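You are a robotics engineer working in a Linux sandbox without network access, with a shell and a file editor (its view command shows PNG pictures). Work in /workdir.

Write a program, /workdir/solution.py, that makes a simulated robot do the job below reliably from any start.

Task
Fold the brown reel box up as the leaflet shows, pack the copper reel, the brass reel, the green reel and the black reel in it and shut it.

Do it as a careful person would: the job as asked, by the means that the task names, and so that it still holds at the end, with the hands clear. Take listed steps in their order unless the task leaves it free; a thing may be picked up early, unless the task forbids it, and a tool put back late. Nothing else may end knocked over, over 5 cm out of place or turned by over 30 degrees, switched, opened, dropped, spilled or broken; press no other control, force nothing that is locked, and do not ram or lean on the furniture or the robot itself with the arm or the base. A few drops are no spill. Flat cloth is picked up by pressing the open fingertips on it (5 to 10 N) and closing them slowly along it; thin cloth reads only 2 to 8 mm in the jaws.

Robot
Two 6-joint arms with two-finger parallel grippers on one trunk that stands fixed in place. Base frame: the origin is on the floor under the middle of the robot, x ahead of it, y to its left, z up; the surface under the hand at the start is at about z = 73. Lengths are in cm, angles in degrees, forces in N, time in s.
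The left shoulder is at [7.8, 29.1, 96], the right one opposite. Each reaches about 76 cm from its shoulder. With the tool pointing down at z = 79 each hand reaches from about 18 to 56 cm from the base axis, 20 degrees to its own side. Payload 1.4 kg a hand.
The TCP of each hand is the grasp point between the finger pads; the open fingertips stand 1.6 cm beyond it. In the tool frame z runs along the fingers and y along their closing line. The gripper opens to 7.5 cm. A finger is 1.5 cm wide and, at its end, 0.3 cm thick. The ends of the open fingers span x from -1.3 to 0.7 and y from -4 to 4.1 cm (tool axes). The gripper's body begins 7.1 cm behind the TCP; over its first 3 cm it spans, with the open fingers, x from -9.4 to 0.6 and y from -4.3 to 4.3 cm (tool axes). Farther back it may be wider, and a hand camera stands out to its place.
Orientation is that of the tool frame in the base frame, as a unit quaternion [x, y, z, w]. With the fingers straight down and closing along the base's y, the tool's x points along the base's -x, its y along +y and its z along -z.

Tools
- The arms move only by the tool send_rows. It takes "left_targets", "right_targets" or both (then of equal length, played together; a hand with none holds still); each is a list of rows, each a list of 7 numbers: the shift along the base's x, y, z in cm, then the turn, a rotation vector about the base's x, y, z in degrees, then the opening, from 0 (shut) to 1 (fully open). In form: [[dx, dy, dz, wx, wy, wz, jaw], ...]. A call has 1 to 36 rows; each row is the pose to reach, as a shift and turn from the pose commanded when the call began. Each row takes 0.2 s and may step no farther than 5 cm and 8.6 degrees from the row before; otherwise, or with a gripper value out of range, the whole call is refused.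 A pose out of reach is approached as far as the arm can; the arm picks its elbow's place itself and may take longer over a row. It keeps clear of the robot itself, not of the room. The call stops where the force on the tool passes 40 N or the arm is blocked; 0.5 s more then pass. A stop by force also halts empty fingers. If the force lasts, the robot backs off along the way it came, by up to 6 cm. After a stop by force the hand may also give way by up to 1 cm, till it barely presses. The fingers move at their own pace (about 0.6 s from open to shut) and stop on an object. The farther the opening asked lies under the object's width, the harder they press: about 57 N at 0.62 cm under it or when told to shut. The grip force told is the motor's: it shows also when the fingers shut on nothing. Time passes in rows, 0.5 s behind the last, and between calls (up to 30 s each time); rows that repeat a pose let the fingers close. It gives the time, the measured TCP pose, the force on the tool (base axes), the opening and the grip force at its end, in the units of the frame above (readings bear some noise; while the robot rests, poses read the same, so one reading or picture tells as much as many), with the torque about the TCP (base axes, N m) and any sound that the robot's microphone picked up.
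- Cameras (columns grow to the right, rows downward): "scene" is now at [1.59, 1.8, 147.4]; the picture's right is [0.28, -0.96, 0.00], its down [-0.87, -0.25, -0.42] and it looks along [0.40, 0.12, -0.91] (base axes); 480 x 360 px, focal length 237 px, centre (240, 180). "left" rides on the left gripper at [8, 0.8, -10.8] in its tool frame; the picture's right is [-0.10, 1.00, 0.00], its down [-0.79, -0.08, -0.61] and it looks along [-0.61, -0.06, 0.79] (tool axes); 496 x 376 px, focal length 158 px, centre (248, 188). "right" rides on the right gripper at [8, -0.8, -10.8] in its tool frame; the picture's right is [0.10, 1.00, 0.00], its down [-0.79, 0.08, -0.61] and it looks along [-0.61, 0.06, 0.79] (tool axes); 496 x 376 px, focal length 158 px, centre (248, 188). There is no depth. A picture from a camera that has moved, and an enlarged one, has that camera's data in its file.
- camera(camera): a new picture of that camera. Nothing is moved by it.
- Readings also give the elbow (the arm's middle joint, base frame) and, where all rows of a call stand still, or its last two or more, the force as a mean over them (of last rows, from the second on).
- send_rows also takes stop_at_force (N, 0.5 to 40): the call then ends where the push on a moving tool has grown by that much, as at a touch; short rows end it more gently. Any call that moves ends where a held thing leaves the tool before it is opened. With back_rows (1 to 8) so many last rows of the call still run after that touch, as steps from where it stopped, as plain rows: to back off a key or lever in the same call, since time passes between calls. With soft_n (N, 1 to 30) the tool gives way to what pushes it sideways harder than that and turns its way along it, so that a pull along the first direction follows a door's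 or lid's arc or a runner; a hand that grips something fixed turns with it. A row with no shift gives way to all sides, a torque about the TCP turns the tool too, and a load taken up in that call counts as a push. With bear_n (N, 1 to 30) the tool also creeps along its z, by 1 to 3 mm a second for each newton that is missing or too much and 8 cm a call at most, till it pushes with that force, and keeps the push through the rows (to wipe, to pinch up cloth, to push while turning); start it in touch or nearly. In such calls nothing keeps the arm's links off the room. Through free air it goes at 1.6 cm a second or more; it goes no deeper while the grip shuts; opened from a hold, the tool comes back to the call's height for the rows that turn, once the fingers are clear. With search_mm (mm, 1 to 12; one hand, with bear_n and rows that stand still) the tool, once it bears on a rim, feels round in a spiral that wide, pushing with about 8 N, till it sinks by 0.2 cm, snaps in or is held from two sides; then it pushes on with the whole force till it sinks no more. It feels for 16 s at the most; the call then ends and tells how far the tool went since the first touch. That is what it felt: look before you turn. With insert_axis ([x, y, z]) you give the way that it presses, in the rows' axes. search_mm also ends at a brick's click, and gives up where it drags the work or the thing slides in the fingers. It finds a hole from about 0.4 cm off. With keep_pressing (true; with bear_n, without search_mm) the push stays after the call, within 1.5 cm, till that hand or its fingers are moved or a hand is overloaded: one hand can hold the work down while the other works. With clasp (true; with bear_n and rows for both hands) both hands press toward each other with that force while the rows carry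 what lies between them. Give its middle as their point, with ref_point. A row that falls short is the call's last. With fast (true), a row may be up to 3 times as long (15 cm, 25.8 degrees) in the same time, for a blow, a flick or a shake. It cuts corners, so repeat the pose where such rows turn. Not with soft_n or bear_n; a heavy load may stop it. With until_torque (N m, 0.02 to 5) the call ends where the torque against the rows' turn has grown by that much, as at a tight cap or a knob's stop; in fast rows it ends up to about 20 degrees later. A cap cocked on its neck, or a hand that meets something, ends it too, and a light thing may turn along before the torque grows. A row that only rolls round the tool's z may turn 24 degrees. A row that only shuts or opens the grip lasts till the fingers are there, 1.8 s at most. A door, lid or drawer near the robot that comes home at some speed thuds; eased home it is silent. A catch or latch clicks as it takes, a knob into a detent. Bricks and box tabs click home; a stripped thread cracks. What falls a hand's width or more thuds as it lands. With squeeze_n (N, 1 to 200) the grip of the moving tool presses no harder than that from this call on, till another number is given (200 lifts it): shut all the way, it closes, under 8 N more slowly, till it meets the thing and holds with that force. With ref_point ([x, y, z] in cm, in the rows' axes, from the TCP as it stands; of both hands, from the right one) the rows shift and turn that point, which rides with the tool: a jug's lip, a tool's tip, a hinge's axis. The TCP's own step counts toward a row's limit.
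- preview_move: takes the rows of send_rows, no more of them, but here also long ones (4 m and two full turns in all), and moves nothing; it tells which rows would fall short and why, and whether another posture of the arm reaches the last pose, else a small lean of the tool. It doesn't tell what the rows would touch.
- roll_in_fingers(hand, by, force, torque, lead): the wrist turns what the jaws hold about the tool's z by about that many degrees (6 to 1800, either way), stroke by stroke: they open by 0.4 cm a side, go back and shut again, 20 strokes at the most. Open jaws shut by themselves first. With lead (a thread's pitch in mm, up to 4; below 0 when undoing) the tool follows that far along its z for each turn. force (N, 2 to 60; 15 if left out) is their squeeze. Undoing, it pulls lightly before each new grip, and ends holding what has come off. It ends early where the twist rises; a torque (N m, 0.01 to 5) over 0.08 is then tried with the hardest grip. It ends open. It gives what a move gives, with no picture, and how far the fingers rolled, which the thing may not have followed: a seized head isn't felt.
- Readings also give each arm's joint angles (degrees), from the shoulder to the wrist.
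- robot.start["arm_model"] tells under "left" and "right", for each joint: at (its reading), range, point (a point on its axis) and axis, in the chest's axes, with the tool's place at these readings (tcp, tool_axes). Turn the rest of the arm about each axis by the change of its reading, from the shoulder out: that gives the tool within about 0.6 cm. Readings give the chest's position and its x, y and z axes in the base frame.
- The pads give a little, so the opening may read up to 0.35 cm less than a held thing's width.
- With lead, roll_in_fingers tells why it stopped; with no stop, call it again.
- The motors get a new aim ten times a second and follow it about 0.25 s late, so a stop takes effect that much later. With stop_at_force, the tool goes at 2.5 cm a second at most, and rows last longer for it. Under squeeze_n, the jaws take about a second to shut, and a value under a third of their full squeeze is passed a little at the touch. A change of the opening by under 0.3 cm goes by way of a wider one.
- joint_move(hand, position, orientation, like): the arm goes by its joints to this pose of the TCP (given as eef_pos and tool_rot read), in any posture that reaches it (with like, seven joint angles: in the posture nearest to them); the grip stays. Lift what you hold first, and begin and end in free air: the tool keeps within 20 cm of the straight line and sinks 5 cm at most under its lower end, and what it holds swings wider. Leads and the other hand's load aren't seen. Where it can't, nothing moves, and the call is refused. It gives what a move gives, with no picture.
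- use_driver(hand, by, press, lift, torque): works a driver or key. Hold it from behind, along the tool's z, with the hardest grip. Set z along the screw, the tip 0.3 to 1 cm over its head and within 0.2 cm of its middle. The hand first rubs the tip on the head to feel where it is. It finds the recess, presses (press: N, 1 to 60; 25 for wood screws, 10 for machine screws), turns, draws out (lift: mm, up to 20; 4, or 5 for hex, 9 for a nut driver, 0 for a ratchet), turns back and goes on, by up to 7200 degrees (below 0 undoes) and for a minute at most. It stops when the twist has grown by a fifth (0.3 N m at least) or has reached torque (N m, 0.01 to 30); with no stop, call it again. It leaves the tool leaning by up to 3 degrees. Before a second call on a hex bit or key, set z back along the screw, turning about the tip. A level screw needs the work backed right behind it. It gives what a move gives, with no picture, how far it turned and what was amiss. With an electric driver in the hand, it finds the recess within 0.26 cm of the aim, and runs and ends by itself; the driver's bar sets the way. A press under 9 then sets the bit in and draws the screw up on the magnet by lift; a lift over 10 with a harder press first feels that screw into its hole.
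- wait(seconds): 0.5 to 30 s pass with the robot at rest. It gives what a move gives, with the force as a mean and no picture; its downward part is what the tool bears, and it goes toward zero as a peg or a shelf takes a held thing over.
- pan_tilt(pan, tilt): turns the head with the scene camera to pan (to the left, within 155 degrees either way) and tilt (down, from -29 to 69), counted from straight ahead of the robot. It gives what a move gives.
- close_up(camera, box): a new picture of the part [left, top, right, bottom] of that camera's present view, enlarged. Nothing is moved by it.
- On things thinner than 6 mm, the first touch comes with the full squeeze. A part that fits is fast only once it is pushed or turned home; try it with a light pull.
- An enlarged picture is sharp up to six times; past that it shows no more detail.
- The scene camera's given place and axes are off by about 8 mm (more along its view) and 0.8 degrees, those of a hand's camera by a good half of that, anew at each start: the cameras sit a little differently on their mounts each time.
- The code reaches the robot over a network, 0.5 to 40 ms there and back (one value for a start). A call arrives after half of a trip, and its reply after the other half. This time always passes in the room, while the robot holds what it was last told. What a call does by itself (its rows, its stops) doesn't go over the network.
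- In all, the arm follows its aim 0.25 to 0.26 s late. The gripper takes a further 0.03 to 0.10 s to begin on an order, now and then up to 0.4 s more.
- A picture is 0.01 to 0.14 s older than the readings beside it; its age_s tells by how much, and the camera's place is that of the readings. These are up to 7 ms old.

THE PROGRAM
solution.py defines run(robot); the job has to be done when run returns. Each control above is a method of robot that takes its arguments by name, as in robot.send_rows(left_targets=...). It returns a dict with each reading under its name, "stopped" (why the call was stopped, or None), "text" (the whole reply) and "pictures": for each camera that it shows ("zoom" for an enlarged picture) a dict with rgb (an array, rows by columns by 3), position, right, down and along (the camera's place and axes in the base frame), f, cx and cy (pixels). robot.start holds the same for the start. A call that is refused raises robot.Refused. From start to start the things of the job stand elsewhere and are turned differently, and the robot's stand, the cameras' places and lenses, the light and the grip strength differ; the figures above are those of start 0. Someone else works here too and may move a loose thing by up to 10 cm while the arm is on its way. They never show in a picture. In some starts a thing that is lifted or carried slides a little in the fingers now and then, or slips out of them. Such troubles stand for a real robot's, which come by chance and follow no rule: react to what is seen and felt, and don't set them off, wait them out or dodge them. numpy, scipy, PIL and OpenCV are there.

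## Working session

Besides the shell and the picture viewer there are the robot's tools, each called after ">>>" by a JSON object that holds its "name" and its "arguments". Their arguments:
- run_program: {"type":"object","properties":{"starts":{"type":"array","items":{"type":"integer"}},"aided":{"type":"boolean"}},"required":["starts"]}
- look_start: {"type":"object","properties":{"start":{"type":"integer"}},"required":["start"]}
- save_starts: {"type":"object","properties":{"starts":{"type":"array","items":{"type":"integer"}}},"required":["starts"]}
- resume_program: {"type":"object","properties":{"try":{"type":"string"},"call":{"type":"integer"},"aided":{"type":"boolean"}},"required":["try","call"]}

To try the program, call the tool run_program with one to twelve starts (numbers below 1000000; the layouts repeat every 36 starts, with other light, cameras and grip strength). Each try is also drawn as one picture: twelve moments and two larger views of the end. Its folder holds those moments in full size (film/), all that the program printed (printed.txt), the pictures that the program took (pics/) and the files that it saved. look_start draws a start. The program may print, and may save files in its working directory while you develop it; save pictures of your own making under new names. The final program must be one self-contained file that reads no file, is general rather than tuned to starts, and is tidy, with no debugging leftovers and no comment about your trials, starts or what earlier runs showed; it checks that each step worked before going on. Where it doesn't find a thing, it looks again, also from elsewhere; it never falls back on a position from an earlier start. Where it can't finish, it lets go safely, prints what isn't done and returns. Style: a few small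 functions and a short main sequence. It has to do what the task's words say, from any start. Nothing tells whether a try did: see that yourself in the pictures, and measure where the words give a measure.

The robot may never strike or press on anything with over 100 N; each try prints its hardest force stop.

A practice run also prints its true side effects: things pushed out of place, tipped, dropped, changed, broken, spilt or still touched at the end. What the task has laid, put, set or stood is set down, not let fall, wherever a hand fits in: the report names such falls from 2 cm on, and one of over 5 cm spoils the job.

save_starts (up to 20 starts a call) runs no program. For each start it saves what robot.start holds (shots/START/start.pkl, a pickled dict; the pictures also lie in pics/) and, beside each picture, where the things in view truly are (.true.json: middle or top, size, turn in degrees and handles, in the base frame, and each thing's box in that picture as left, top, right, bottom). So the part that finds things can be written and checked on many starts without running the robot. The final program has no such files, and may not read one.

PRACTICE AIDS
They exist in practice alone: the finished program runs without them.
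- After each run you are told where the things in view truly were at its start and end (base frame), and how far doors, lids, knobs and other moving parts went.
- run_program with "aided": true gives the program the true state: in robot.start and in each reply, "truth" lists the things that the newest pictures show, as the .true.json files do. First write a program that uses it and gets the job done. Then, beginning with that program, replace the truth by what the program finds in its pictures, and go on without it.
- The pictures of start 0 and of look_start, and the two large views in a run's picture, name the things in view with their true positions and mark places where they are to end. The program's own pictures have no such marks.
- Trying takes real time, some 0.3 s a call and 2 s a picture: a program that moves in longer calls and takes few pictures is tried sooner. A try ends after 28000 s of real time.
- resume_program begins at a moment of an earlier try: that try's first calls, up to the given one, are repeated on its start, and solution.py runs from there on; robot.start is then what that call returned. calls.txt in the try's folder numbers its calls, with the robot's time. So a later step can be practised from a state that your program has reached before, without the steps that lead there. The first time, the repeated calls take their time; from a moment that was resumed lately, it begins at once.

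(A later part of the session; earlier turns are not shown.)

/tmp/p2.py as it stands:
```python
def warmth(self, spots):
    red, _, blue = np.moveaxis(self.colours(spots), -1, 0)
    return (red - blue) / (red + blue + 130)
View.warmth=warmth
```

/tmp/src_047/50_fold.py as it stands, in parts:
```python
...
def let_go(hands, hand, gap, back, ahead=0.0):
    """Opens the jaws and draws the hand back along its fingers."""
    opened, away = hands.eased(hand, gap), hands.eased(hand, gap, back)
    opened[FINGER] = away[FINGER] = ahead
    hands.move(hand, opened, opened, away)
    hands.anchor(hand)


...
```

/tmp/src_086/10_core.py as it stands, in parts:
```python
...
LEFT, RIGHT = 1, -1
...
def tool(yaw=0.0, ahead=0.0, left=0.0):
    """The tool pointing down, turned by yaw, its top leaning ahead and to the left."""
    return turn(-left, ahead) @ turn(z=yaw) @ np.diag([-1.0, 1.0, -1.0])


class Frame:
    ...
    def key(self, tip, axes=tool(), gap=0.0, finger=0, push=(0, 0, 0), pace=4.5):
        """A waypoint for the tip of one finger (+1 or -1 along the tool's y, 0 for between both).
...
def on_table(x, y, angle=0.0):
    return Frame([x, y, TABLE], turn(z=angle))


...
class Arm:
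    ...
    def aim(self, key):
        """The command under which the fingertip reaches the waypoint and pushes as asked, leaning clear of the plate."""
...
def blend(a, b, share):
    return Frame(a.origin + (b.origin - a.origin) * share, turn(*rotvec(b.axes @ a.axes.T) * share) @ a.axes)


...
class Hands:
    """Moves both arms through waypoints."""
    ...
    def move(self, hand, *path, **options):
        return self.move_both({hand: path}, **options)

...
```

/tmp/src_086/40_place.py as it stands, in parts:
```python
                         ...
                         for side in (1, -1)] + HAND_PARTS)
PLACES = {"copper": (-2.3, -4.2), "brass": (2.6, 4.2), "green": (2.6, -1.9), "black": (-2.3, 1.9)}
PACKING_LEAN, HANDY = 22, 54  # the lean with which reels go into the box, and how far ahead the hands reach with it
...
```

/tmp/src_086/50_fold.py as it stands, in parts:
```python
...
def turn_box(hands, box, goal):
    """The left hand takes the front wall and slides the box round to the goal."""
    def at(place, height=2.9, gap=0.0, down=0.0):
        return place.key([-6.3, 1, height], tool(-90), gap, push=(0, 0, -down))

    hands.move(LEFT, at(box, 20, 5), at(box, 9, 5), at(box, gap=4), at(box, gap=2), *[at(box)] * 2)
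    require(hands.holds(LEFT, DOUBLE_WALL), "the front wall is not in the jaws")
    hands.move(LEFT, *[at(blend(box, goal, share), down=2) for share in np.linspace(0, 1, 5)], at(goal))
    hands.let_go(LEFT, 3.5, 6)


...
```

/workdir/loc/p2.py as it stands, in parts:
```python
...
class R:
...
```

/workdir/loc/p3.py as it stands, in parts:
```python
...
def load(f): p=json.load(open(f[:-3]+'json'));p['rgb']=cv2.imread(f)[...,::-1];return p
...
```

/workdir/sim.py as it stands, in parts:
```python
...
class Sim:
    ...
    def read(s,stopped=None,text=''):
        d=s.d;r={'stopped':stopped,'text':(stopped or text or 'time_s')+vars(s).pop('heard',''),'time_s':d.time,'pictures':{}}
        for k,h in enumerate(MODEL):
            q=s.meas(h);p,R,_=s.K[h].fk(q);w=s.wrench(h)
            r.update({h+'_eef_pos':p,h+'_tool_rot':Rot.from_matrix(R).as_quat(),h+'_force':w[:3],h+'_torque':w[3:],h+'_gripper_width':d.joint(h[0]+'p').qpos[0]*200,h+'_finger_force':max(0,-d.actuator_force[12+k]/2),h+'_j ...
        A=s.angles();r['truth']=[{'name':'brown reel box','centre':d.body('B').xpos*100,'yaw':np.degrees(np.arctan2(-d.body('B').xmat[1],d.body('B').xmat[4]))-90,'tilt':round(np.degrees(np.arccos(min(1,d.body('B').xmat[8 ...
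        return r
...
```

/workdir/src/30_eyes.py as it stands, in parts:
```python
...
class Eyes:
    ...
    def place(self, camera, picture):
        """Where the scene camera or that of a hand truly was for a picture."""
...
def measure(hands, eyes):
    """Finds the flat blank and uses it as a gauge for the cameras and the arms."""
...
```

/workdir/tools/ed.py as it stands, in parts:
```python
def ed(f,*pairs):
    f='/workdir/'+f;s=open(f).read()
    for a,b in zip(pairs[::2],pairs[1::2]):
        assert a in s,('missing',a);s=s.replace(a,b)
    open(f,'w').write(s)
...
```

```bash
cd /workdir && grep -h -A1 "turn_box" runs/080_start31415/log.txt runs/067_start5[34]/log.txt | cut -c1-200; cat > loc/p4.py <<'E'
exec(open('/workdir/loc/p2.py').read().split("if __name__")[0])
D=pickle.load(open(glob.glob('/workdir/runs/090*/measure.pkl')[0],'rb'));H=Hands(R(D));A=H.arms[1]
for v in(1,-1.4):
  for y in(-4.5,4):
    A.q=A.home
    for s in(0,.5,1):
        k=blend(on_table(36,y,0),on_table(36,-2,98),s).key([-6.3,v,3.2],tool(-90))
        for _ in range(3): A.aim(k)
        print(v,y,s,k[:3],np.degrees(A.q).round())
print(np.degrees(A.limits))
E
python3 loc/p4.py
```

```text
#239 turn_box t=466 |l F2 w0.88/57 
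#240 turn_box t=470 |l F8 w0.87/56 
#241 turn_box t=472 |l e0.1,0.5,-0.2 F2 w3.46 
   see shut_lid [1.] at 35.5,-1.5,97.4 BW=36/nan
--
#222 turn_box t=433 IW=101 |l F4 w0.87/49 
#223 turn_box t=437 box(36.0,-1.4,0.1;98/0) |l e-0.4,0.3,-0.2 F8 w0.87/50 
#224 turn_box t=439 WT=78 |l F1 w3.46 
   see shut_lid [0.95] err 0.1,0.1,-0.3 BW=32/40
--
#265 turn_box t=505 |l F2 w0.88/54 
#266 turn_box t=509 box(35.9,-1.4,0.0;98/0) IW=104 |l e-0.3,0.2,-0.4 F6 w0.88/53 
#267 turn_box t=511 |l e-0.3,0.4,-0.7 F3 w3.46 
   see shut_lid [1.] err 0.1,0.0,-0.1 BW=36/41
1 -4.5 0 [29.7 -3.5 76.2] [ 58.  49.  82.  49.  90. -32.]
1 -4.5 0.5 [31.11 -7.35 76.2 ] [55. 60. 62. 59. 90. 14.]
1 -4.5 1 [35.89 -8.38 76.2 ] [48. 65. 51. 64. 90. 56.]
1 4 0 [29.7  5.  76.2] [ 51.  36. 106.  38.  90. -39.]
1 4 0.5 [31.11 -3.1  76.2 ] [52. 52. 78. 51. 90. 11.]
1 4 1 [35.89 -8.38 76.2 ] [48. 65. 51. 64. 90. 56.]
-1.4 -4.5 0 [29.7 -5.9 76.2] [ 60.  54.  74.  53.  90. -30.]
-1.4 -4.5 0.5 [32.92 -8.92 76.2 ] [55. 68. 47. 66. 90. 14.]
-1.4 -4.5 1 [38.26 -8.04 76.2 ] [46. 71. 40. 69. 90. 54.]
-1.4 4 0 [29.7  2.6 76.2] [ 54.  40. 100.  40.  90. -36.]
-1.4 4 0.5 [32.92 -4.67 76.2 ] [52. 57. 67. 56. 90. 11.]
-1.4 4 1 [38.26 -8.04 76.2 ] [46. 71. 40. 69. 90. 54.]
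[[-148.  -88.   25.  -88.    2. -118.]
 [ 173.  118.  175.   88.  178.  118.]]
```

```bash
cd /workdir && PYTHONPATH=tools python3 - <<'E'
from ed import *
ed('src/40_place.py','''{"copper": (-2.3, -4.2), "brass": (2.6, 4.2), "green": (2.6, -1.9), "black": (-2.3, 1.9)}''','''{"copper": (-2.1, -4.2), "brass": (2.6, 4.2), "green": (2.6, -1.2), "black": (-2.1, 1.1)}''')
ed('src/50_fold.py','''    """The left hand takes the front wall and slides the box round to the goal."""
    def at(place, height=2.9, gap=0.0, down=0.0):
        return place.key([-6.3, 1, height], tool(-90), gap, push=(0, 0, -down))

    hands.move(LEFT, at(box, 20, 5), at(box, 9, 5), at(box, gap=4), at(box, gap=2), *[at(box)] * 2)''','''    """The left hand takes the front wall, above the reels, and slides the box round to the goal."""
    def at(place, height=3.4, gap=0.0, down=0.0):
        return place.key([-6.3, 0, height], tool(-90), gap, push=(0, 0, -down))

    hands.move(LEFT, at(box, 20, 5), at(box, 9, 4), at(box, 4.2, 4), at(box, gap=2), *[at(box)] * 2)''','''    hands.let_go(LEFT, 3.5, 6)''','''    hands.let_go(LEFT, 2.8, 6)''')
E
python3 tools/mk2.py all
```

```text
(no output)
```

>>> {"name": "run_program", "arguments": {"starts": [361,365,371,374,375,376,377,378,379,381,389,394]}}

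```text
start 361: the program ran to its end; ended at 482 s after 247 calls; force stops 1, the hardest at 40 N; side effects: none; picture: runs/091_start361/film.png
truly, at the start (base frame, cm): brown reel box middle [34.8, -6.3, 73.1], turned -92.0 degrees; copper reel middle [27.8, -29.1, 74.0], turned -62.0 degrees; brown reel box inside top [35.0, -6.3, 73.3], turned -92.0 degrees; brass reel middle [39.2, 15.6, 74.0], turned -68.0 degrees; green reel middle [38.9, -30.7, 74.0], turned -145.0 degrees; black reel middle [53.7, 18.6, 74.0], turned -95.0 degrees; brown reel box left side middle [35.1, 5.4, 73.1], turned to 0.0 degrees (shut 90.0, open 0.0); brown reel box left front ear middle [25.9, 5.7, 73.1], turned to -0.0 degrees (shut 90.0, open 0.0); brown reel box left back ear middle [44.3, 5.1, 73.1], turned to 0.0 degrees (shut 90.0, open 0.0); brown reel box front wall middle [25.6, -6.0, 73.1], turned to -0.0 degrees (shut 90.0, open 0.0); brown reel box wall top middle [22.7, -5.9, 73.1], turned to -0.0 degrees (shut 90.0, open 0.0); brown reel box right side middle [34.4, -18.0, 73.1], turned to 0.0 degrees (shut 90.0, open 0.0); brown reel box back wall middle [44.0, -6.6, 73.1], turned to -0.0 degrees (shut 90.0, open 0.0); brown reel box inner wall middle [19.8, -5.8, 73.1], turned to -0.0 degrees (shut 90.0, open 0.0); brown reel box right front ear middle [25.2, -17.7, 73.1], turned to -0.0 degrees (shut 90.0, open 0.0); brown reel box left lid wing middle [53.3, 3.7, 73.1], turned to 0.0 degrees (shut 90.0, open 0.0)
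truly, at the end (base frame, cm): brown reel box middle [35.8, -2.1, 73.1], turned 7.0 degrees; black reel middle [34.2, -4.4, 74.3], turned 1.0 degrees; wire guide middle [33.5, -67.5, 74.8], turned -90.0 degrees; slide block middle [48.0, -43.5, 73.8], turned 0.0 degrees; clamp bar middle [26.5, -72.0, 73.6], turned 0.0 degrees; wire guide middle [33.5, -73.0, 74.8], turned -90.0 degrees; axle pin middle [34.4, -79.5, 76.3], turned -90.0 degrees; axle pin middle [38.2, -79.5, 76.3], turned -90.0 degrees; steel thumb nut middle [26.5, -80.5, 73.7], turned -90.0 degrees; axle pin middle [42.0, -79.5, 76.3], turned -90.0 degrees; pin rack middle [42.0, -79.5, 74.3], turned -90.0 degrees; axle pin middle [45.8, -79.5, 76.3], turned -90.0 degrees; axle pin middle [49.6, -79.5, 76.3], turned -90.0 degrees; grooved roller middle [33.0, -87.5, 73.7], turned -90.0 degrees; grooved roller middle [41.6, -87.5, 73.7], turned -90.0 degrees; brown reel box wall top middle [36.6, -8.4, 78.3], turned to 85.4 degrees (shut 90.0, open 0.0)
truly, parts that move: brown reel box left side turns from 90 (shut) to 0 (open) degrees: 0 at the start, 0 to 145.3 on the way, 89.9 at the end; brown reel box left front ear turns from 90 (shut) to 0 (open) degrees: -0 at the start, -24.9 to 142.3 on the way, 89.6 at the end; brown reel box left back ear turns from 90 (shut) to 0 (open) degrees: 0 at the start, -24.9 to 152.7 on the way, 89.5 at the end; brown reel box front wall turns from 90 (shut) to 0 (open) degrees: -0 at the start, -0 to 90.4 on the way, 89.5 at the end; brown reel box wall top turns from 90 (shut) to 0 (open) degrees: -0 at the start, -0 to 90.3 on the way, 85.4 at the end; brown reel box right side turns from 90 (shut) to 0 (open) degrees: 0 at the start, 0 to 145.6 on the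 way, 89.2 at the end; brown reel box back wall turns from 90 (shut) to 0 (open) degrees: -0 at the start, -4.6 to 90.5 on the way, 88.3 at the end; brown reel box inner wall turns from 90 (shut) to 0 (open) degrees: -0 at the start, -0 to 110.2 on the way, 93.7 at the end
True ['1:stopped in row 15 (left hand']

start 365: the program ran to its end; ended at 443 s after 243 calls; force stops 0; side effects: none; picture: runs/091_start365/film.png
truly, at the start (base frame, cm): brown reel box middle [41.9, -16.9, 73.1], turned -102.0 degrees; copper reel middle [39.0, -39.4, 74.0], turned 65.0 degrees; brown reel box inside top [42.1, -17.0, 73.3], turned -102.0 degrees; brass reel middle [40.5, 11.3, 74.0], turned -147.0 degrees; green reel middle [55.1, -35.7, 74.0], turned -66.0 degrees; black reel middle [65.2, 13.7, 74.0], turned -25.0 degrees; brown reel box right front ear middle [30.4, -26.5, 73.1], turned to -0.0 degrees (shut 90.0, open 0.0); brown reel box front wall middle [32.9, -15.0, 73.1], turned to -0.0 degrees (shut 90.0, open 0.0); brown reel box right side middle [39.5, -28.4, 73.1], turned to 0.0 degrees (shut 90.0, open 0.0); brown reel box wall top middle [30.0, -14.4, 73.1], turned to -0.0 degrees (shut 90.0, open 0.0); brown reel box inner wall middle [27.3, -13.8, 73.1], turned to -0.0 degrees (shut 90.0, open 0.0); brown reel box right back ear middle [48.5, -30.3, 73.1], turned to 0.0 degrees (shut 90.0, open 0.0); brown reel box back wall middle [50.9, -18.8, 73.1], turned to -0.0 degrees (shut 90.0, open 0.0); brown reel box left front ear middle [35.3, -3.6, 73.1], turned to -0.0 degrees (shut 90.0, open 0.0); brown reel box left side middle [44.3, -5.5, 73.1], turned to 0.0 degrees (shut 90.0, open 0.0); brown reel box right lid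 wing middle [57.5, -31.1, 73.1], turned to 0.0 degrees (shut 90.0, open 0.0)
truly, at the end (base frame, cm): brown reel box middle [35.7, -2.4, 73.1], turned -90.0 degrees; copper reel middle [33.6, -7.1, 74.3], turned 64.0 degrees; brown reel box inside top [35.8, -2.4, 73.3], turned -90.0 degrees; brass reel middle [38.5, 2.2, 74.3], turned -147.0 degrees; green reel middle [38.2, -3.8, 74.3], turned -66.0 degrees; black reel middle [65.2, 13.7, 74.0], turned -25.0 degrees; brown reel box right side middle [35.7, -11.6, 75.7], turned to 89.0 degrees (shut 90.0, open 0.0); brown reel box left side middle [35.6, 6.8, 75.7], turned to 89.3 degrees (shut 90.0, open 0.0); brown reel box right lid wing middle [49.5, -10.8, 82.4], turned to 97.6 degrees (shut 90.0, open 0.0); brown reel box right back ear middle [42.2, -8.7, 75.7], turned to 86.7 degrees (shut 90.0, open 0.0); brown reel box wall top middle [29.3, -2.4, 78.3], turned to 86.7 degrees (shut 90.0, open 0.0); brown reel box left front ear middle [29.3, 3.8, 75.7], turned to 89.6 degrees (shut 90.0, open 0.0); brown reel box inner wall middle [29.7, -2.4, 75.8], turned to 92.5 degrees (shut 90.0, open 0.0); brown reel box front wall middle [29.0, -2.4, 75.7], turned to 89.4 degrees (shut 90.0, open 0.0); brown reel box left lid wing middle [49.4, 6.2, 82.4], turned to 95.4 degrees (shut 90.0, open 0.0); brown reel box left back ear middle [42.0, 4.0, 75.7], turned to 88.8 degrees (shut 90.0, open 0.0)
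truly, parts that move: brown reel box right front ear turns from 90 (shut) to 0 (open) degrees: -0 at the start, -22.2 to 141.6 on the way, 89.6 at the end; brown reel box front wall turns from 90 (shut) to 0 (open) degrees: -0 at the start, -0 to 90.4 on the way, 89.4 at the end; brown reel box right side turns from 90 (shut) to 0 (open) degrees: 0 at the start, 0 to 144.3 on the way, 89 at the end; brown reel box wall top turns from 90 (shut) to 0 (open) degrees: -0 at the start, -0 to 90.7 on the way, 86.7 at the end; brown reel box inner wall turns from 90 (shut) to 0 (open) degrees: -0 at the start, -0 to 111.1 on the way, 92.5 at the end; brown reel box right back ear turns from 90 (shut) to 0 (open) degrees: 0 at the start, -22.2 to 148.7 on the way, 86.7 at the end; brown reel box back wall turns from 90 (shut) to 0 (open) degrees: -0 at the start, -6.1 to 44.9 on the way, 41.1 at the end; brown reel box left front ear turns from 90 (shut) to 0 (open) degrees: -0 at the start, -11.3 to 143 on the way, 89.6 at the end
False ['14:the black reel is out of rea', '14:the black reel is out of rea', '14:the black reel is out of rea']

start 371: the program ran to its end; ended at 470 s after 241 calls; force stops 0; side effects: none; picture: runs/091_start371/film.png
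truly, at the start (base frame, cm): brown reel box middle [38.4, -0.5, 73.1], turned -93.0 degrees; copper reel middle [26.1, -39.8, 74.0], turned -164.0 degrees; brown reel box inside top [38.6, -0.5, 73.3], turned -93.0 degrees; brass reel middle [27.3, 18.8, 74.0], turned -94.0 degrees; green reel middle [46.5, -28.7, 74.0], turned -96.0 degrees; black reel middle [35.6, 18.5, 74.0], turned 61.0 degrees; brown reel box left front ear middle [29.8, 11.6, 73.1], turned to -0.0 degrees (shut 90.0, open 0.0); brown reel box right side middle [37.8, -12.2, 73.1], turned to 0.0 degrees (shut 90.0, open 0.0); brown reel box left side middle [39.1, 11.2, 73.1], turned to 0.0 degrees (shut 90.0, open 0.0); brown reel box right front ear middle [28.6, -11.7, 73.1], turned to -0.0 degrees (shut 90.0, open 0.0); brown reel box front wall middle [29.2, 0.0, 73.1], turned to -0.0 degrees (shut 90.0, open 0.0); brown reel box wall top middle [26.3, 0.1, 73.1], turned to -0.0 degrees (shut 90.0, open 0.0); brown reel box right back ear middle [47.0, -12.7, 73.1], turned to 0.0 degrees (shut 90.0, open 0.0); brown reel box inner wall middle [23.5, 0.3, 73.1], turned to -0.0 degrees (shut 90.0, open 0.0); brown reel box left back ear middle [48.2, 10.7, 73.1], turned to 0.0 degrees (shut 90.0, open 0.0); brown reel box back wall middle [47.7, -1.0, 73.1], turned to -0.0 degrees (shut 90.0, open 0.0)
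truly, at the end (base frame, cm): brown reel box middle [36.2, -2.3, 73.1], turned 8.0 degrees; copper reel middle [41.0, -4.3, 74.3], turned -127.0 degrees; brown reel box inside top [36.2, -2.1, 73.3], turned 8.0 degrees; brass reel middle [31.1, 0.1, 74.3], turned 64.0 degrees; green reel middle [37.2, 0.9, 74.3], turned 2.0 degrees; black reel middle [34.8, -4.6, 74.3], turned 159.0 degrees; wire guide middle [33.5, -67.5, 74.8], turned -90.0 degrees; slide block middle [48.0, -43.5, 73.8], turned 0.0 degrees; clamp bar middle [26.5, -72.0, 73.6], turned 0.0 degrees; wire guide middle [33.5, -73.0, 74.8], turned -90.0 degrees; axle pin middle [34.4, -79.5, 76.3], turned -90.0 degrees; axle pin middle [38.2, -79.5, 76.3], turned -90.0 degrees; steel thumb nut middle [26.5, -80.5, 73.7], turned -90.0 degrees; axle pin middle [42.0, -79.5, 76.3], turned -90.0 degrees; pin rack middle [42.0, -79.5, 74.3], turned -90.0 degrees; axle pin middle [45.8, -79.5, 76.3], turned -90.0 degrees
truly, parts that move: brown reel box left front ear turns from 90 (shut) to 0 (open) degrees: -0 at the start, -10.4 to 139 on the way, 89.6 at the end; brown reel box right side turns from 90 (shut) to 0 (open) degrees: 0 at the start, 0 to 144.3 on the way, 89.1 at the end; brown reel box left side turns from 90 (shut) to 0 (open) degrees: 0 at the start, 0 to 139.7 on the way, 89 at the end; brown reel box right front ear turns from 90 (shut) to 0 (open) degrees: -0 at the start, -22.1 to 142.2 on the way, 89.6 at the end; brown reel box front wall turns from 90 (shut) to 0 (open) degrees: -0 at the start, -0 to 90.3 on the way, 89.4 at the end; brown reel box wall top turns from 90 (shut) to 0 (open) degrees: -0 at the start, -0 to 90.4 on the way, 84.9 at the end; brown reel box right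 back ear turns from 90 (shut) to 0 (open) degrees: 0 at the start, -22 to 152.1 on the way, 89.4 at the end; brown reel box inner wall turns from 90 (shut) to 0 (open) degrees: -0 at the start, -0 to 109 on the way, 94.3 at the end
True ['2:the side does not stand']

start 374: the program ran to its end; ended at 490 s after 251 calls; force stops 0; side effects: none; picture: runs/091_start374/film.png
truly, at the start (base frame, cm): brown reel box middle [33.9, -2.8, 73.1], turned -93.0 degrees; copper reel middle [25.5, -20.6, 74.0], turned -168.0 degrees; brown reel box inside top [34.1, -2.8, 73.3], turned -93.0 degrees; brass reel middle [31.4, 18.9, 74.0], turned -160.0 degrees; green reel middle [37.7, -21.8, 74.0], turned -170.0 degrees; black reel middle [49.8, 19.7, 74.0], turned -74.0 degrees; brown reel box right side middle [33.3, -14.5, 73.1], turned to 0.0 degrees (shut 90.0, open 0.0); brown reel box left front ear middle [25.2, 9.4, 73.1], turned to -0.0 degrees (shut 90.0, open 0.0); brown reel box right front ear middle [24.1, -14.0, 73.1], turned to -0.0 degrees (shut 90.0, open 0.0); brown reel box left side middle [34.5, 8.9, 73.1], turned to 0.0 degrees (shut 90.0, open 0.0); brown reel box right back ear middle [42.5, -14.9, 73.1], turned to 0.0 degrees (shut 90.0, open 0.0); brown reel box front wall middle [24.7, -2.3, 73.1], turned to -0.0 degrees (shut 90.0, open 0.0); brown reel box wall top middle [21.8, -2.2, 73.1], turned to -0.0 degrees (shut 90.0, open 0.0); brown reel box inner wall middle [19.0, -2.0, 73.1], turned to -0.0 degrees (shut 90.0, open 0.0); brown reel box back wall middle [43.1, -3.3, 73.1], turned to -0.0 degrees (shut 90.0, open 0.0); brown reel box left back ear middle [43.6, 8.4, 73.1], turned to 0.0 degrees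 (shut 90.0, open 0.0)
truly, at the end (base frame, cm): brown reel box middle [35.7, -2.1, 73.1], turned 8.0 degrees; brass reel middle [30.8, 0.4, 74.3], turned -32.0 degrees; black reel middle [34.4, -4.0, 74.3], turned 23.0 degrees; wire guide middle [33.5, -62.5, 74.8], turned -90.0 degrees; clamp bar middle [26.5, -67.0, 73.6], turned 0.0 degrees; wire guide middle [33.5, -68.0, 74.8], turned -90.0 degrees; slide block middle [48.0, -38.5, 73.8], turned 0.0 degrees; axle pin middle [34.4, -74.5, 76.3], turned -90.0 degrees; axle pin middle [38.2, -74.5, 76.3], turned -90.0 degrees; steel thumb nut middle [26.5, -75.5, 73.7], turned -90.0 degrees; axle pin middle [42.0, -74.5, 76.3], turned -90.0 degrees; pin rack middle [42.0, -74.5, 74.3], turned -90.0 degrees; axle pin middle [45.8, -74.5, 76.3], turned -90.0 degrees; axle pin middle [49.6, -74.5, 76.3], turned -90.0 degrees; grooved roller middle [33.0, -82.5, 73.7], turned -90.0 degrees; grooved roller middle [41.6, -82.5, 73.7], turned -90.0 degrees
truly, parts that move: brown reel box right side turns from 90 (shut) to 0 (open) degrees: 0 at the start, 0 to 148.4 on the way, 89.7 at the end; brown reel box left front ear turns from 90 (shut) to 0 (open) degrees: -0 at the start, -18.4 to 141.6 on the way, 89.6 at the end; brown reel box right front ear turns from 90 (shut) to 0 (open) degrees: -0 at the start, -34.4 to 137.2 on the way, 89.6 at the end; brown reel box left side turns from 90 (shut) to 0 (open) degrees: 0 at the start, 0 to 142.9 on the way, 89.1 at the end; brown reel box right back ear turns from 90 (shut) to 0 (open) degrees: 0 at the start, -34.3 to 152.4 on the way, 89.4 at the end; brown reel box front wall turns from 90 (shut) to 0 (open) degrees: -0 at the start, -0 to 90.3 on the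 way, 89.4 at the end; brown reel box wall top turns from 90 (shut) to 0 (open) degrees: -0 at the start, -0 to 90.9 on the way, 85.4 at the end; brown reel box inner wall turns from 90 (shut) to 0 (open) degrees: -0 at the start, -0 to 110.4 on the way, 93.8 at the end
True []

start 375: the program ran to its end; ended at 507 s after 265 calls; force stops 0; side effects: none; picture: runs/091_start375/film.png
truly, at the start (base frame, cm): brown reel box middle [28.3, 7.5, 73.1], turned -73.0 degrees; copper reel middle [27.1, -14.3, 74.0], turned -152.0 degrees; brown reel box inside top [28.4, 7.6, 73.3], turned -73.0 degrees; brass reel middle [37.5, 31.3, 74.0], turned -28.0 degrees; green reel middle [45.1, -12.1, 74.0], turned -75.0 degrees; black reel middle [26.1, 29.4, 74.0], turned -52.0 degrees; brown reel box right side middle [31.7, -3.7, 73.1], turned to 0.0 degrees (shut 90.0, open 0.0); brown reel box right front ear middle [22.8, -6.4, 73.1], turned to -0.0 degrees (shut 90.0, open 0.0); brown reel box right back ear middle [40.5, -1.0, 73.1], turned to 0.0 degrees (shut 90.0, open 0.0); brown reel box left back ear middle [33.6, 21.4, 73.1], turned to 0.0 degrees (shut 90.0, open 0.0); brown reel box left side middle [24.8, 18.7, 73.1], turned to 0.0 degrees (shut 90.0, open 0.0); brown reel box left lid wing middle [42.6, 23.0, 73.1], turned to 0.0 degrees (shut 90.0, open 0.0); brown reel box front wall middle [19.4, 4.8, 73.1], turned to -0.0 degrees (shut 90.0, open 0.0); brown reel box right lid wing middle [48.8, 2.7, 73.1], turned to 0.0 degrees (shut 90.0, open 0.0); brown reel box back wall middle [37.1, 10.2, 73.1], turned to -0.0 degrees (shut 90.0, open 0.0); slide block middle [43.0, -28.5, 73.8], turned 0.0 degrees
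truly, at the end (base frame, cm): copper reel middle [41.1, -3.0, 74.3], turned -110.0 degrees; brown reel box inside top [36.3, -2.2, 73.3], turned 7.0 degrees; green reel middle [37.7, 0.9, 74.3], turned 22.0 degrees; black reel middle [35.2, -4.7, 74.3], turned 106.0 degrees; wire guide middle [28.5, -52.5, 74.8], turned -90.0 degrees; wire guide middle [28.5, -58.0, 74.8], turned -90.0 degrees; clamp bar middle [21.5, -57.0, 73.6], turned 0.0 degrees; axle pin middle [29.4, -64.5, 76.3], turned -90.0 degrees; axle pin middle [33.2, -64.5, 76.3], turned -90.0 degrees; axle pin middle [37.0, -64.5, 76.3], turned -90.0 degrees; pin rack middle [37.0, -64.5, 74.3], turned -90.0 degrees; axle pin middle [40.8, -64.5, 76.3], turned -90.0 degrees; steel thumb nut middle [21.5, -65.5, 73.7], turned -90.0 degrees; grooved roller middle [28.0, -72.5, 73.7], turned -90.0 degrees; grooved roller middle [36.6, -72.5, 73.7], turned -90.0 degrees; slide block middle [43.0, -28.5, 73.8], turned 0.0 degrees
truly, parts that move: brown reel box right side turns from 90 (shut) to 0 (open) degrees: 0 at the start, 0 to 139.9 on the way, 89 at the end; brown reel box right front ear turns from 90 (shut) to 0 (open) degrees: -0 at the start, -11 to 139.5 on the way, 89.6 at the end; brown reel box right back ear turns from 90 (shut) to 0 (open) degrees: 0 at the start, -11 to 152.4 on the way, 93.5 at the end; brown reel box left back ear turns from 90 (shut) to 0 (open) degrees: 0 at the start, -14.4 to 152.3 on the way, 93.2 at the end; brown reel box left side turns from 90 (shut) to 0 (open) degrees: 0 at the start, 0 to 141.5 on the way, 89.2 at the end; brown reel box left lid wing turns from 90 (shut) to 0 (open) degrees: 0 at the start, 0 to 169.6 on the way, 94.9 at the end;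 brown reel box front wall turns from 90 (shut) to 0 (open) degrees: -0 at the start, -1 to 90.3 on the way, 90 at the end; brown reel box right lid wing turns from 90 (shut) to 0 (open) degrees: 0 at the start, 0 to 163.9 on the way, 92.2 at the end
True []

start 376: the program ran to its end; ended at 502 s after 263 calls; force stops 0; side effects: none; picture: runs/091_start376/film.png
truly, at the start (base frame, cm): brown reel box middle [42.7, -4.4, 73.1], turned -110.0 degrees; copper reel middle [37.8, -29.7, 74.0], turned 90.0 degrees; brown reel box inside top [42.9, -4.4, 73.3], turned -110.0 degrees; brass reel middle [57.4, 14.5, 74.0], turned 80.0 degrees; green reel middle [60.3, -34.7, 74.0], turned -9.0 degrees; black reel middle [48.1, 15.8, 74.0], turned 81.0 degrees; wire guide middle [43.5, -67.5, 74.8], turned -90.0 degrees; clamp bar middle [36.5, -72.0, 73.6], turned 0.0 degrees; wire guide middle [43.5, -73.0, 74.8], turned -90.0 degrees; steel thumb nut middle [36.5, -80.5, 73.7], turned -90.0 degrees; brown reel box left front ear middle [38.0, 9.8, 73.1], turned to -0.0 degrees (shut 90.0, open 0.0); axle pin middle [44.4, -79.5, 76.3], turned -90.0 degrees; slide block middle [58.0, -43.5, 73.8], turned 0.0 degrees
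truly, at the end (base frame, cm): brown reel box middle [35.8, -2.4, 73.1], turned 8.0 degrees; copper reel middle [40.6, -3.6, 74.3], turned -172.0 degrees; brown reel box inside top [35.8, -2.2, 73.3], turned 8.0 degrees; brass reel middle [30.8, -0.1, 74.3], turned 178.0 degrees; green reel middle [36.7, 0.7, 74.3], turned 89.0 degrees; black reel middle [34.5, -4.3, 74.3], turned 180.0 degrees; wire guide middle [43.5, -67.5, 74.8], turned -90.0 degrees; clamp bar middle [36.5, -72.0, 73.6], turned 0.0 degrees; wire guide middle [43.5, -73.0, 74.8], turned -90.0 degrees; slide block middle [58.0, -43.5, 73.8], turned 0.0 degrees; steel thumb nut middle [36.5, -80.5, 73.7], turned -90.0 degrees; axle pin middle [44.4, -79.5, 76.3], turned -90.0 degrees; axle pin middle [48.2, -79.5, 76.3], turned -90.0 degrees; axle pin middle [52.0, -79.5, 76.3], turned -90.0 degrees; pin rack middle [52.0, -79.5, 74.3], turned -90.0 degrees; axle pin middle [55.8, -79.5, 76.3], turned -90.0 degrees
truly, parts that move: brown reel box left front ear turns from 90 (shut) to 0 (open) degrees: -0 at the start, -17.7 to 142.4 on the way, 89.6 at the end; brown reel box right side turns from 90 (shut) to 0 (open) degrees: 0 at the start, 0 to 145.3 on the way, 89 at the end; brown reel box right front ear turns from 90 (shut) to 0 (open) degrees: -0 at the start, -25 to 142.2 on the way, 89.6 at the end; brown reel box inner wall turns from 90 (shut) to 0 (open) degrees: -0 at the start, -0 to 109.1 on the way, 94 at the end; brown reel box wall top turns from 90 (shut) to 0 (open) degrees: -0 at the start, -0.1 to 90.2 on the way, 85.5 at the end; brown reel box front wall turns from 90 (shut) to 0 (open) degrees: -0 at the start, -0 to 90.4 on the way, 89.5 at the end; brown reel box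 left side turns from 90 (shut) to 0 (open) degrees: 0 at the start, 0 to 142.6 on the way, 89.9 at the end; brown reel box right back ear turns from 90 (shut) to 0 (open) degrees: 0 at the start, -25 to 150.3 on the way, 89.4 at the end
True []

start 377: the program ran to its end; ended at 475 s after 244 calls; force stops 0; side effects: none; picture: runs/091_start377/film.png
truly, at the start (base frame, cm): brown reel box middle [43.4, 1.1, 73.1], turned -73.0 degrees; copper reel middle [37.8, -28.1, 74.0], turned 142.0 degrees; brown reel box inside top [43.5, 1.2, 73.3], turned -73.0 degrees; brass reel middle [30.9, 26.4, 74.0], turned 105.0 degrees; green reel middle [60.7, -19.7, 74.0], turned 101.0 degrees; black reel middle [40.0, 22.5, 74.0], turned 173.0 degrees; brown reel box left front ear middle [31.2, 9.7, 73.1], turned to -0.0 degrees (shut 90.0, open 0.0); brown reel box left side middle [40.0, 12.3, 73.1], turned to 0.0 degrees (shut 90.0, open 0.0); brown reel box front wall middle [34.5, -1.6, 73.1], turned to -0.0 degrees (shut 90.0, open 0.0); brown reel box wall top middle [31.8, -2.4, 73.1], turned to -0.0 degrees (shut 90.0, open 0.0); brown reel box inner wall middle [29.1, -3.2, 73.1], turned to -0.0 degrees (shut 90.0, open 0.0); brown reel box left back ear middle [48.8, 14.9, 73.1], turned to 0.0 degrees (shut 90.0, open 0.0); wire guide middle [38.5, -57.5, 74.8], turned -90.0 degrees; clamp bar middle [31.5, -62.0, 73.6], turned 0.0 degrees; wire guide middle [38.5, -63.0, 74.8], turned -90.0 degrees; brown reel box back wall middle [52.2, 3.8, 73.1], turned to -0.0 degrees (shut 90.0, open 0.0)
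truly, at the end (base frame, cm): brown reel box middle [36.0, -2.7, 73.1], turned 8.0 degrees; copper reel middle [40.9, -4.2, 74.3], turned -120.0 degrees; brass reel middle [31.1, -0.7, 74.3], turned -128.0 degrees; green reel middle [37.1, 0.7, 74.3], turned -160.0 degrees; black reel middle [34.6, -5.1, 74.3], turned -90.0 degrees; wire guide middle [38.5, -57.5, 74.8], turned -90.0 degrees; clamp bar middle [31.5, -62.0, 73.6], turned 0.0 degrees; wire guide middle [38.5, -63.0, 74.8], turned -90.0 degrees; axle pin middle [39.4, -69.5, 76.3], turned -90.0 degrees; steel thumb nut middle [31.5, -70.5, 73.7], turned -90.0 degrees; axle pin middle [43.2, -69.5, 76.3], turned -90.0 degrees; axle pin middle [47.0, -69.5, 76.3], turned -90.0 degrees; pin rack middle [47.0, -69.5, 74.3], turned -90.0 degrees; grooved roller middle [38.0, -77.5, 73.7], turned -90.0 degrees; slide block middle [53.0, -33.5, 73.8], turned 0.0 degrees; grooved roller middle [46.6, -77.5, 73.7], turned -90.0 degrees
truly, parts that move: brown reel box left front ear turns from 90 (shut) to 0 (open) degrees: -0 at the start, -20.4 to 138.1 on the way, 89.6 at the end; brown reel box left side turns from 90 (shut) to 0 (open) degrees: 0 at the start, 0 to 143.6 on the way, 90.2 at the end; brown reel box front wall turns from 90 (shut) to 0 (open) degrees: -0 at the start, -0 to 90.3 on the way, 89.4 at the end; brown reel box wall top turns from 90 (shut) to 0 (open) degrees: -0 at the start, -0 to 90.5 on the way, 85.3 at the end; brown reel box inner wall turns from 90 (shut) to 0 (open) degrees: -0 at the start, -0 to 109.6 on the way, 93.9 at the end; brown reel box left back ear turns from 90 (shut) to 0 (open) degrees: 0 at the start, -20.4 to 152.1 on the way, 89.5 at the end; brown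 reel box back wall turns from 90 (shut) to 0 (open) degrees: -0 at the start, -5.4 to 90.5 on the way, 87.5 at the end; brown reel box right front ear turns from 90 (shut) to 0 (open) degrees: -0 at the start, -27.9 to 142.6 on the way, 89.6 at the end
True []

start 378: the program ran to its end; ended at 540 s after 281 calls; force stops 0; side effects: none; picture: runs/091_start378/film.png
truly, at the start (base frame, cm): brown reel box middle [46.5, -13.1, 73.1], turned -95.0 degrees; copper reel middle [58.7, -30.1, 74.0], turned -158.0 degrees; brown reel box inside top [46.7, -13.2, 73.3], turned -95.0 degrees; brass reel middle [66.3, 11.6, 74.0], turned -110.0 degrees; green reel middle [31.8, -37.1, 74.0], turned 86.0 degrees; black reel middle [46.5, 11.7, 74.0], turned 93.0 degrees; brown reel box right front ear middle [36.2, -23.9, 73.1], turned to -0.0 degrees (shut 90.0, open 0.0); brown reel box right side middle [45.4, -24.8, 73.1], turned to 0.0 degrees (shut 90.0, open 0.0); brown reel box inner wall middle [31.6, -11.7, 73.1], turned to -0.0 degrees (shut 90.0, open 0.0); brown reel box wall top middle [34.5, -12.0, 73.1], turned to -0.0 degrees (shut 90.0, open 0.0); brown reel box front wall middle [37.3, -12.3, 73.1], turned to -0.0 degrees (shut 90.0, open 0.0); brown reel box right back ear middle [54.5, -25.7, 73.1], turned to 0.0 degrees (shut 90.0, open 0.0); brown reel box back wall middle [55.7, -14.0, 73.1], turned to -0.0 degrees (shut 90.0, open 0.0); brown reel box left front ear middle [38.4, -0.6, 73.1], turned to -0.0 degrees (shut 90.0, open 0.0); brown reel box left side middle [47.6, -1.5, 73.1], turned to 0.0 degrees (shut 90.0, open 0.0); brown reel box right lid wing middle [63.7, -25.4, 73.1], turned to 0.0 degrees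 (shut 90.0, open 0.0)
truly, at the end (base frame, cm): brown reel box middle [35.5, -2.1, 73.1], turned 7.0 degrees; copper reel middle [40.6, -3.3, 74.3], turned -63.0 degrees; green reel middle [36.7, 1.0, 74.3], turned -179.0 degrees; black reel middle [34.4, -4.4, 74.3], turned -82.0 degrees; wire guide middle [43.5, -72.5, 74.8], turned -90.0 degrees; clamp bar middle [36.5, -77.0, 73.6], turned 0.0 degrees; slide block middle [58.0, -48.5, 73.8], turned 0.0 degrees; wire guide middle [43.5, -78.0, 74.8], turned -90.0 degrees; steel thumb nut middle [36.5, -85.5, 73.7], turned -90.0 degrees; axle pin middle [44.4, -84.5, 76.3], turned -90.0 degrees; axle pin middle [48.2, -84.5, 76.3], turned -90.0 degrees; brown reel box wall top middle [36.3, -8.4, 78.3], turned to 86.4 degrees (shut 90.0, open 0.0); axle pin middle [52.0, -84.5, 76.3], turned -90.0 degrees; brown reel box front wall middle [36.3, -8.7, 75.7], turned to 89.4 degrees (shut 90.0, open 0.0)
truly, parts that move: brown reel box right front ear turns from 90 (shut) to 0 (open) degrees: -0 at the start, -27.9 to 139.8 on the way, 89.6 at the end; brown reel box right side turns from 90 (shut) to 0 (open) degrees: 0 at the start, 0 to 146.6 on the way, 89.6 at the end; brown reel box inner wall turns from 90 (shut) to 0 (open) degrees: -0 at the start, -0 to 111 on the way, 92.8 at the end; brown reel box wall top turns from 90 (shut) to 0 (open) degrees: -0 at the start, -0 to 91.8 on the way, 86.4 at the end; brown reel box front wall turns from 90 (shut) to 0 (open) degrees: -0 at the start, -0 to 90.4 on the way, 89.4 at the end; brown reel box right back ear turns from 90 (shut) to 0 (open) degrees: 0 at the start, -27.9 to 152.3 on the way, 89.5 at the end; brown reel box back wall turns from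 90 (shut) to 0 (open) degrees: -0 at the start, -4.5 to 90.5 on the way, 87.9 at the end; brown reel box left front ear turns from 90 (shut) to 0 (open) degrees: -0 at the start, -25.8 to 141.6 on the way, 89.6 at the end
True ['2:stopped in row 3 (right hand']

start 379: the program ran to its end; ended at 496 s after 263 calls; force stops 0; side effects: none; picture: runs/091_start379/film.png
truly, at the start (base frame, cm): brown reel box middle [37.8, -0.4, 73.1], turned -76.0 degrees; copper reel middle [62.3, -14.9, 74.0], turned 14.0 degrees; brown reel box inside top [37.9, -0.3, 73.3], turned -76.0 degrees; brass reel middle [28.5, 25.5, 74.0], turned -179.0 degrees; green reel middle [48.1, -18.9, 74.0], turned -169.0 degrees; black reel middle [60.6, 24.1, 74.0], turned 5.0 degrees; brown reel box right side middle [40.5, -11.8, 73.1], turned to 0.0 degrees (shut 90.0, open 0.0); brown reel box right front ear middle [31.5, -13.9, 73.1], turned to -0.0 degrees (shut 90.0, open 0.0); brown reel box left side middle [35.0, 11.0, 73.1], turned to 0.0 degrees (shut 90.0, open 0.0); brown reel box right back ear middle [49.5, -9.6, 73.1], turned to 0.0 degrees (shut 90.0, open 0.0); brown reel box left back ear middle [43.9, 13.1, 73.1], turned to 0.0 degrees (shut 90.0, open 0.0); brown reel box front wall middle [28.8, -2.6, 73.1], turned to -0.0 degrees (shut 90.0, open 0.0); brown reel box wall top middle [26.0, -3.2, 73.1], turned to -0.0 degrees (shut 90.0, open 0.0); brown reel box left front ear middle [26.0, 8.8, 73.1], turned to -0.0 degrees (shut 90.0, open 0.0); brown reel box inner wall middle [23.2, -3.9, 73.1], turned to -0.0 degrees (shut 90.0, open 0.0); brown reel box back wall middle [46.8, 1.8, 73.1], turned to -0.0 degrees (shut 90.0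, open 0.0)
truly, at the end (base frame, cm): brown reel box middle [35.7, -2.7, 73.1], turned 8.0 degrees; black reel middle [34.5, -4.8, 74.3], turned 103.0 degrees; wire guide middle [33.5, -57.5, 74.8], turned -90.0 degrees; wire guide middle [33.5, -63.0, 74.8], turned -90.0 degrees; clamp bar middle [26.5, -62.0, 73.6], turned 0.0 degrees; axle pin middle [34.4, -69.5, 76.3], turned -90.0 degrees; axle pin middle [38.2, -69.5, 76.3], turned -90.0 degrees; steel thumb nut middle [26.5, -70.5, 73.7], turned -90.0 degrees; axle pin middle [42.0, -69.5, 76.3], turned -90.0 degrees; pin rack middle [42.0, -69.5, 74.3], turned -90.0 degrees; axle pin middle [45.8, -69.5, 76.3], turned -90.0 degrees; slide block middle [48.0, -33.5, 73.8], turned 0.0 degrees; grooved roller middle [33.0, -77.5, 73.7], turned -90.0 degrees; grooved roller middle [41.6, -77.5, 73.7], turned -90.0 degrees; grooved roller middle [50.2, -77.5, 73.7], turned -90.0 degrees; grooved roller middle [37.3, -84.1, 73.7], turned -90.0 degrees
truly, parts that move: brown reel box right side turns from 90 (shut) to 0 (open) degrees: 0 at the start, 0 to 143.6 on the way, 89.2 at the end; brown reel box right front ear turns from 90 (shut) to 0 (open) degrees: -0 at the start, -20.2 to 143 on the way, 89.6 at the end; brown reel box left side turns from 90 (shut) to 0 (open) degrees: 0 at the start, 0 to 143 on the way, 90.2 at the end; brown reel box right back ear turns from 90 (shut) to 0 (open) degrees: 0 at the start, -20.2 to 153.5 on the way, 89.4 at the end; brown reel box left back ear turns from 90 (shut) to 0 (open) degrees: 0 at the start, -18.5 to 153 on the way, 89.5 at the end; brown reel box front wall turns from 90 (shut) to 0 (open) degrees: -0 at the start, -0 to 90.3 on the way, 89.4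 at the end; brown reel box wall top turns from 90 (shut) to 0 (open) degrees: -0 at the start, -0 to 90.6 on the way, 85.9 at the end; brown reel box left front ear turns from 90 (shut) to 0 (open) degrees: -0 at the start, -18.5 to 141.4 on the way, 89.6 at the end
True []

start 381: the program ran to its end; ended at 509 s after 263 calls; force stops 0; side effects: none; picture: runs/091_start381/film.png
truly, at the start (base frame, cm): brown reel box middle [34.9, -12.4, 73.1], turned -77.0 degrees; copper reel middle [38.1, -29.6, 74.0], turned 135.0 degrees; brown reel box inside top [35.0, -12.4, 73.3], turned -77.0 degrees; brass reel middle [28.0, 12.0, 74.0], turned 171.0 degrees; green reel middle [54.1, -27.1, 74.0], turned 130.0 degrees; black reel middle [54.1, 13.2, 74.0], turned 40.0 degrees; brown reel box right side middle [37.5, -23.8, 73.1], turned to 0.0 degrees (shut 90.0, open 0.0); brown reel box right front ear middle [28.5, -25.9, 73.1], turned to -0.0 degrees (shut 90.0, open 0.0); brown reel box right back ear middle [46.5, -21.7, 73.1], turned to 0.0 degrees (shut 90.0, open 0.0); brown reel box front wall middle [25.9, -14.5, 73.1], turned to -0.0 degrees (shut 90.0, open 0.0); slide block middle [48.0, -43.5, 73.8], turned 0.0 degrees; brown reel box wall top middle [23.1, -15.2, 73.1], turned to -0.0 degrees (shut 90.0, open 0.0); brown reel box back wall middle [43.8, -10.3, 73.1], turned to -0.0 degrees (shut 90.0, open 0.0); brown reel box inner wall middle [20.3, -15.9, 73.1], turned to -0.0 degrees (shut 90.0, open 0.0); brown reel box right lid wing middle [55.0, -18.5, 73.1], turned to 0.0 degrees (shut 90.0, open 0.0); brown reel box lid middle [52.3, -8.3, 73.1], turned to -0.0 degrees (shut 90.0, open 0.0)
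truly, at the end (base frame, cm): brown reel box middle [36.0, -2.5, 73.1], turned 8.0 degrees; black reel middle [34.9, -4.5, 74.3], turned 137.0 degrees; wire guide middle [33.5, -67.5, 74.8], turned -90.0 degrees; slide block middle [48.0, -43.5, 73.8], turned 0.0 degrees; clamp bar middle [26.5, -72.0, 73.6], turned 0.0 degrees; wire guide middle [33.5, -73.0, 74.8], turned -90.0 degrees; axle pin middle [34.4, -79.5, 76.3], turned -90.0 degrees; axle pin middle [38.2, -79.5, 76.3], turned -90.0 degrees; steel thumb nut middle [26.5, -80.5, 73.7], turned -90.0 degrees; axle pin middle [42.0, -79.5, 76.3], turned -90.0 degrees; pin rack middle [42.0, -79.5, 74.3], turned -90.0 degrees; axle pin middle [45.8, -79.5, 76.3], turned -90.0 degrees; axle pin middle [49.6, -79.5, 76.3], turned -90.0 degrees; grooved roller middle [33.0, -87.5, 73.7], turned -90.0 degrees; grooved roller middle [41.6, -87.5, 73.7], turned -90.0 degrees; brown reel box wall top middle [36.8, -8.8, 78.3], turned to 86.1 degrees (shut 90.0, open 0.0)
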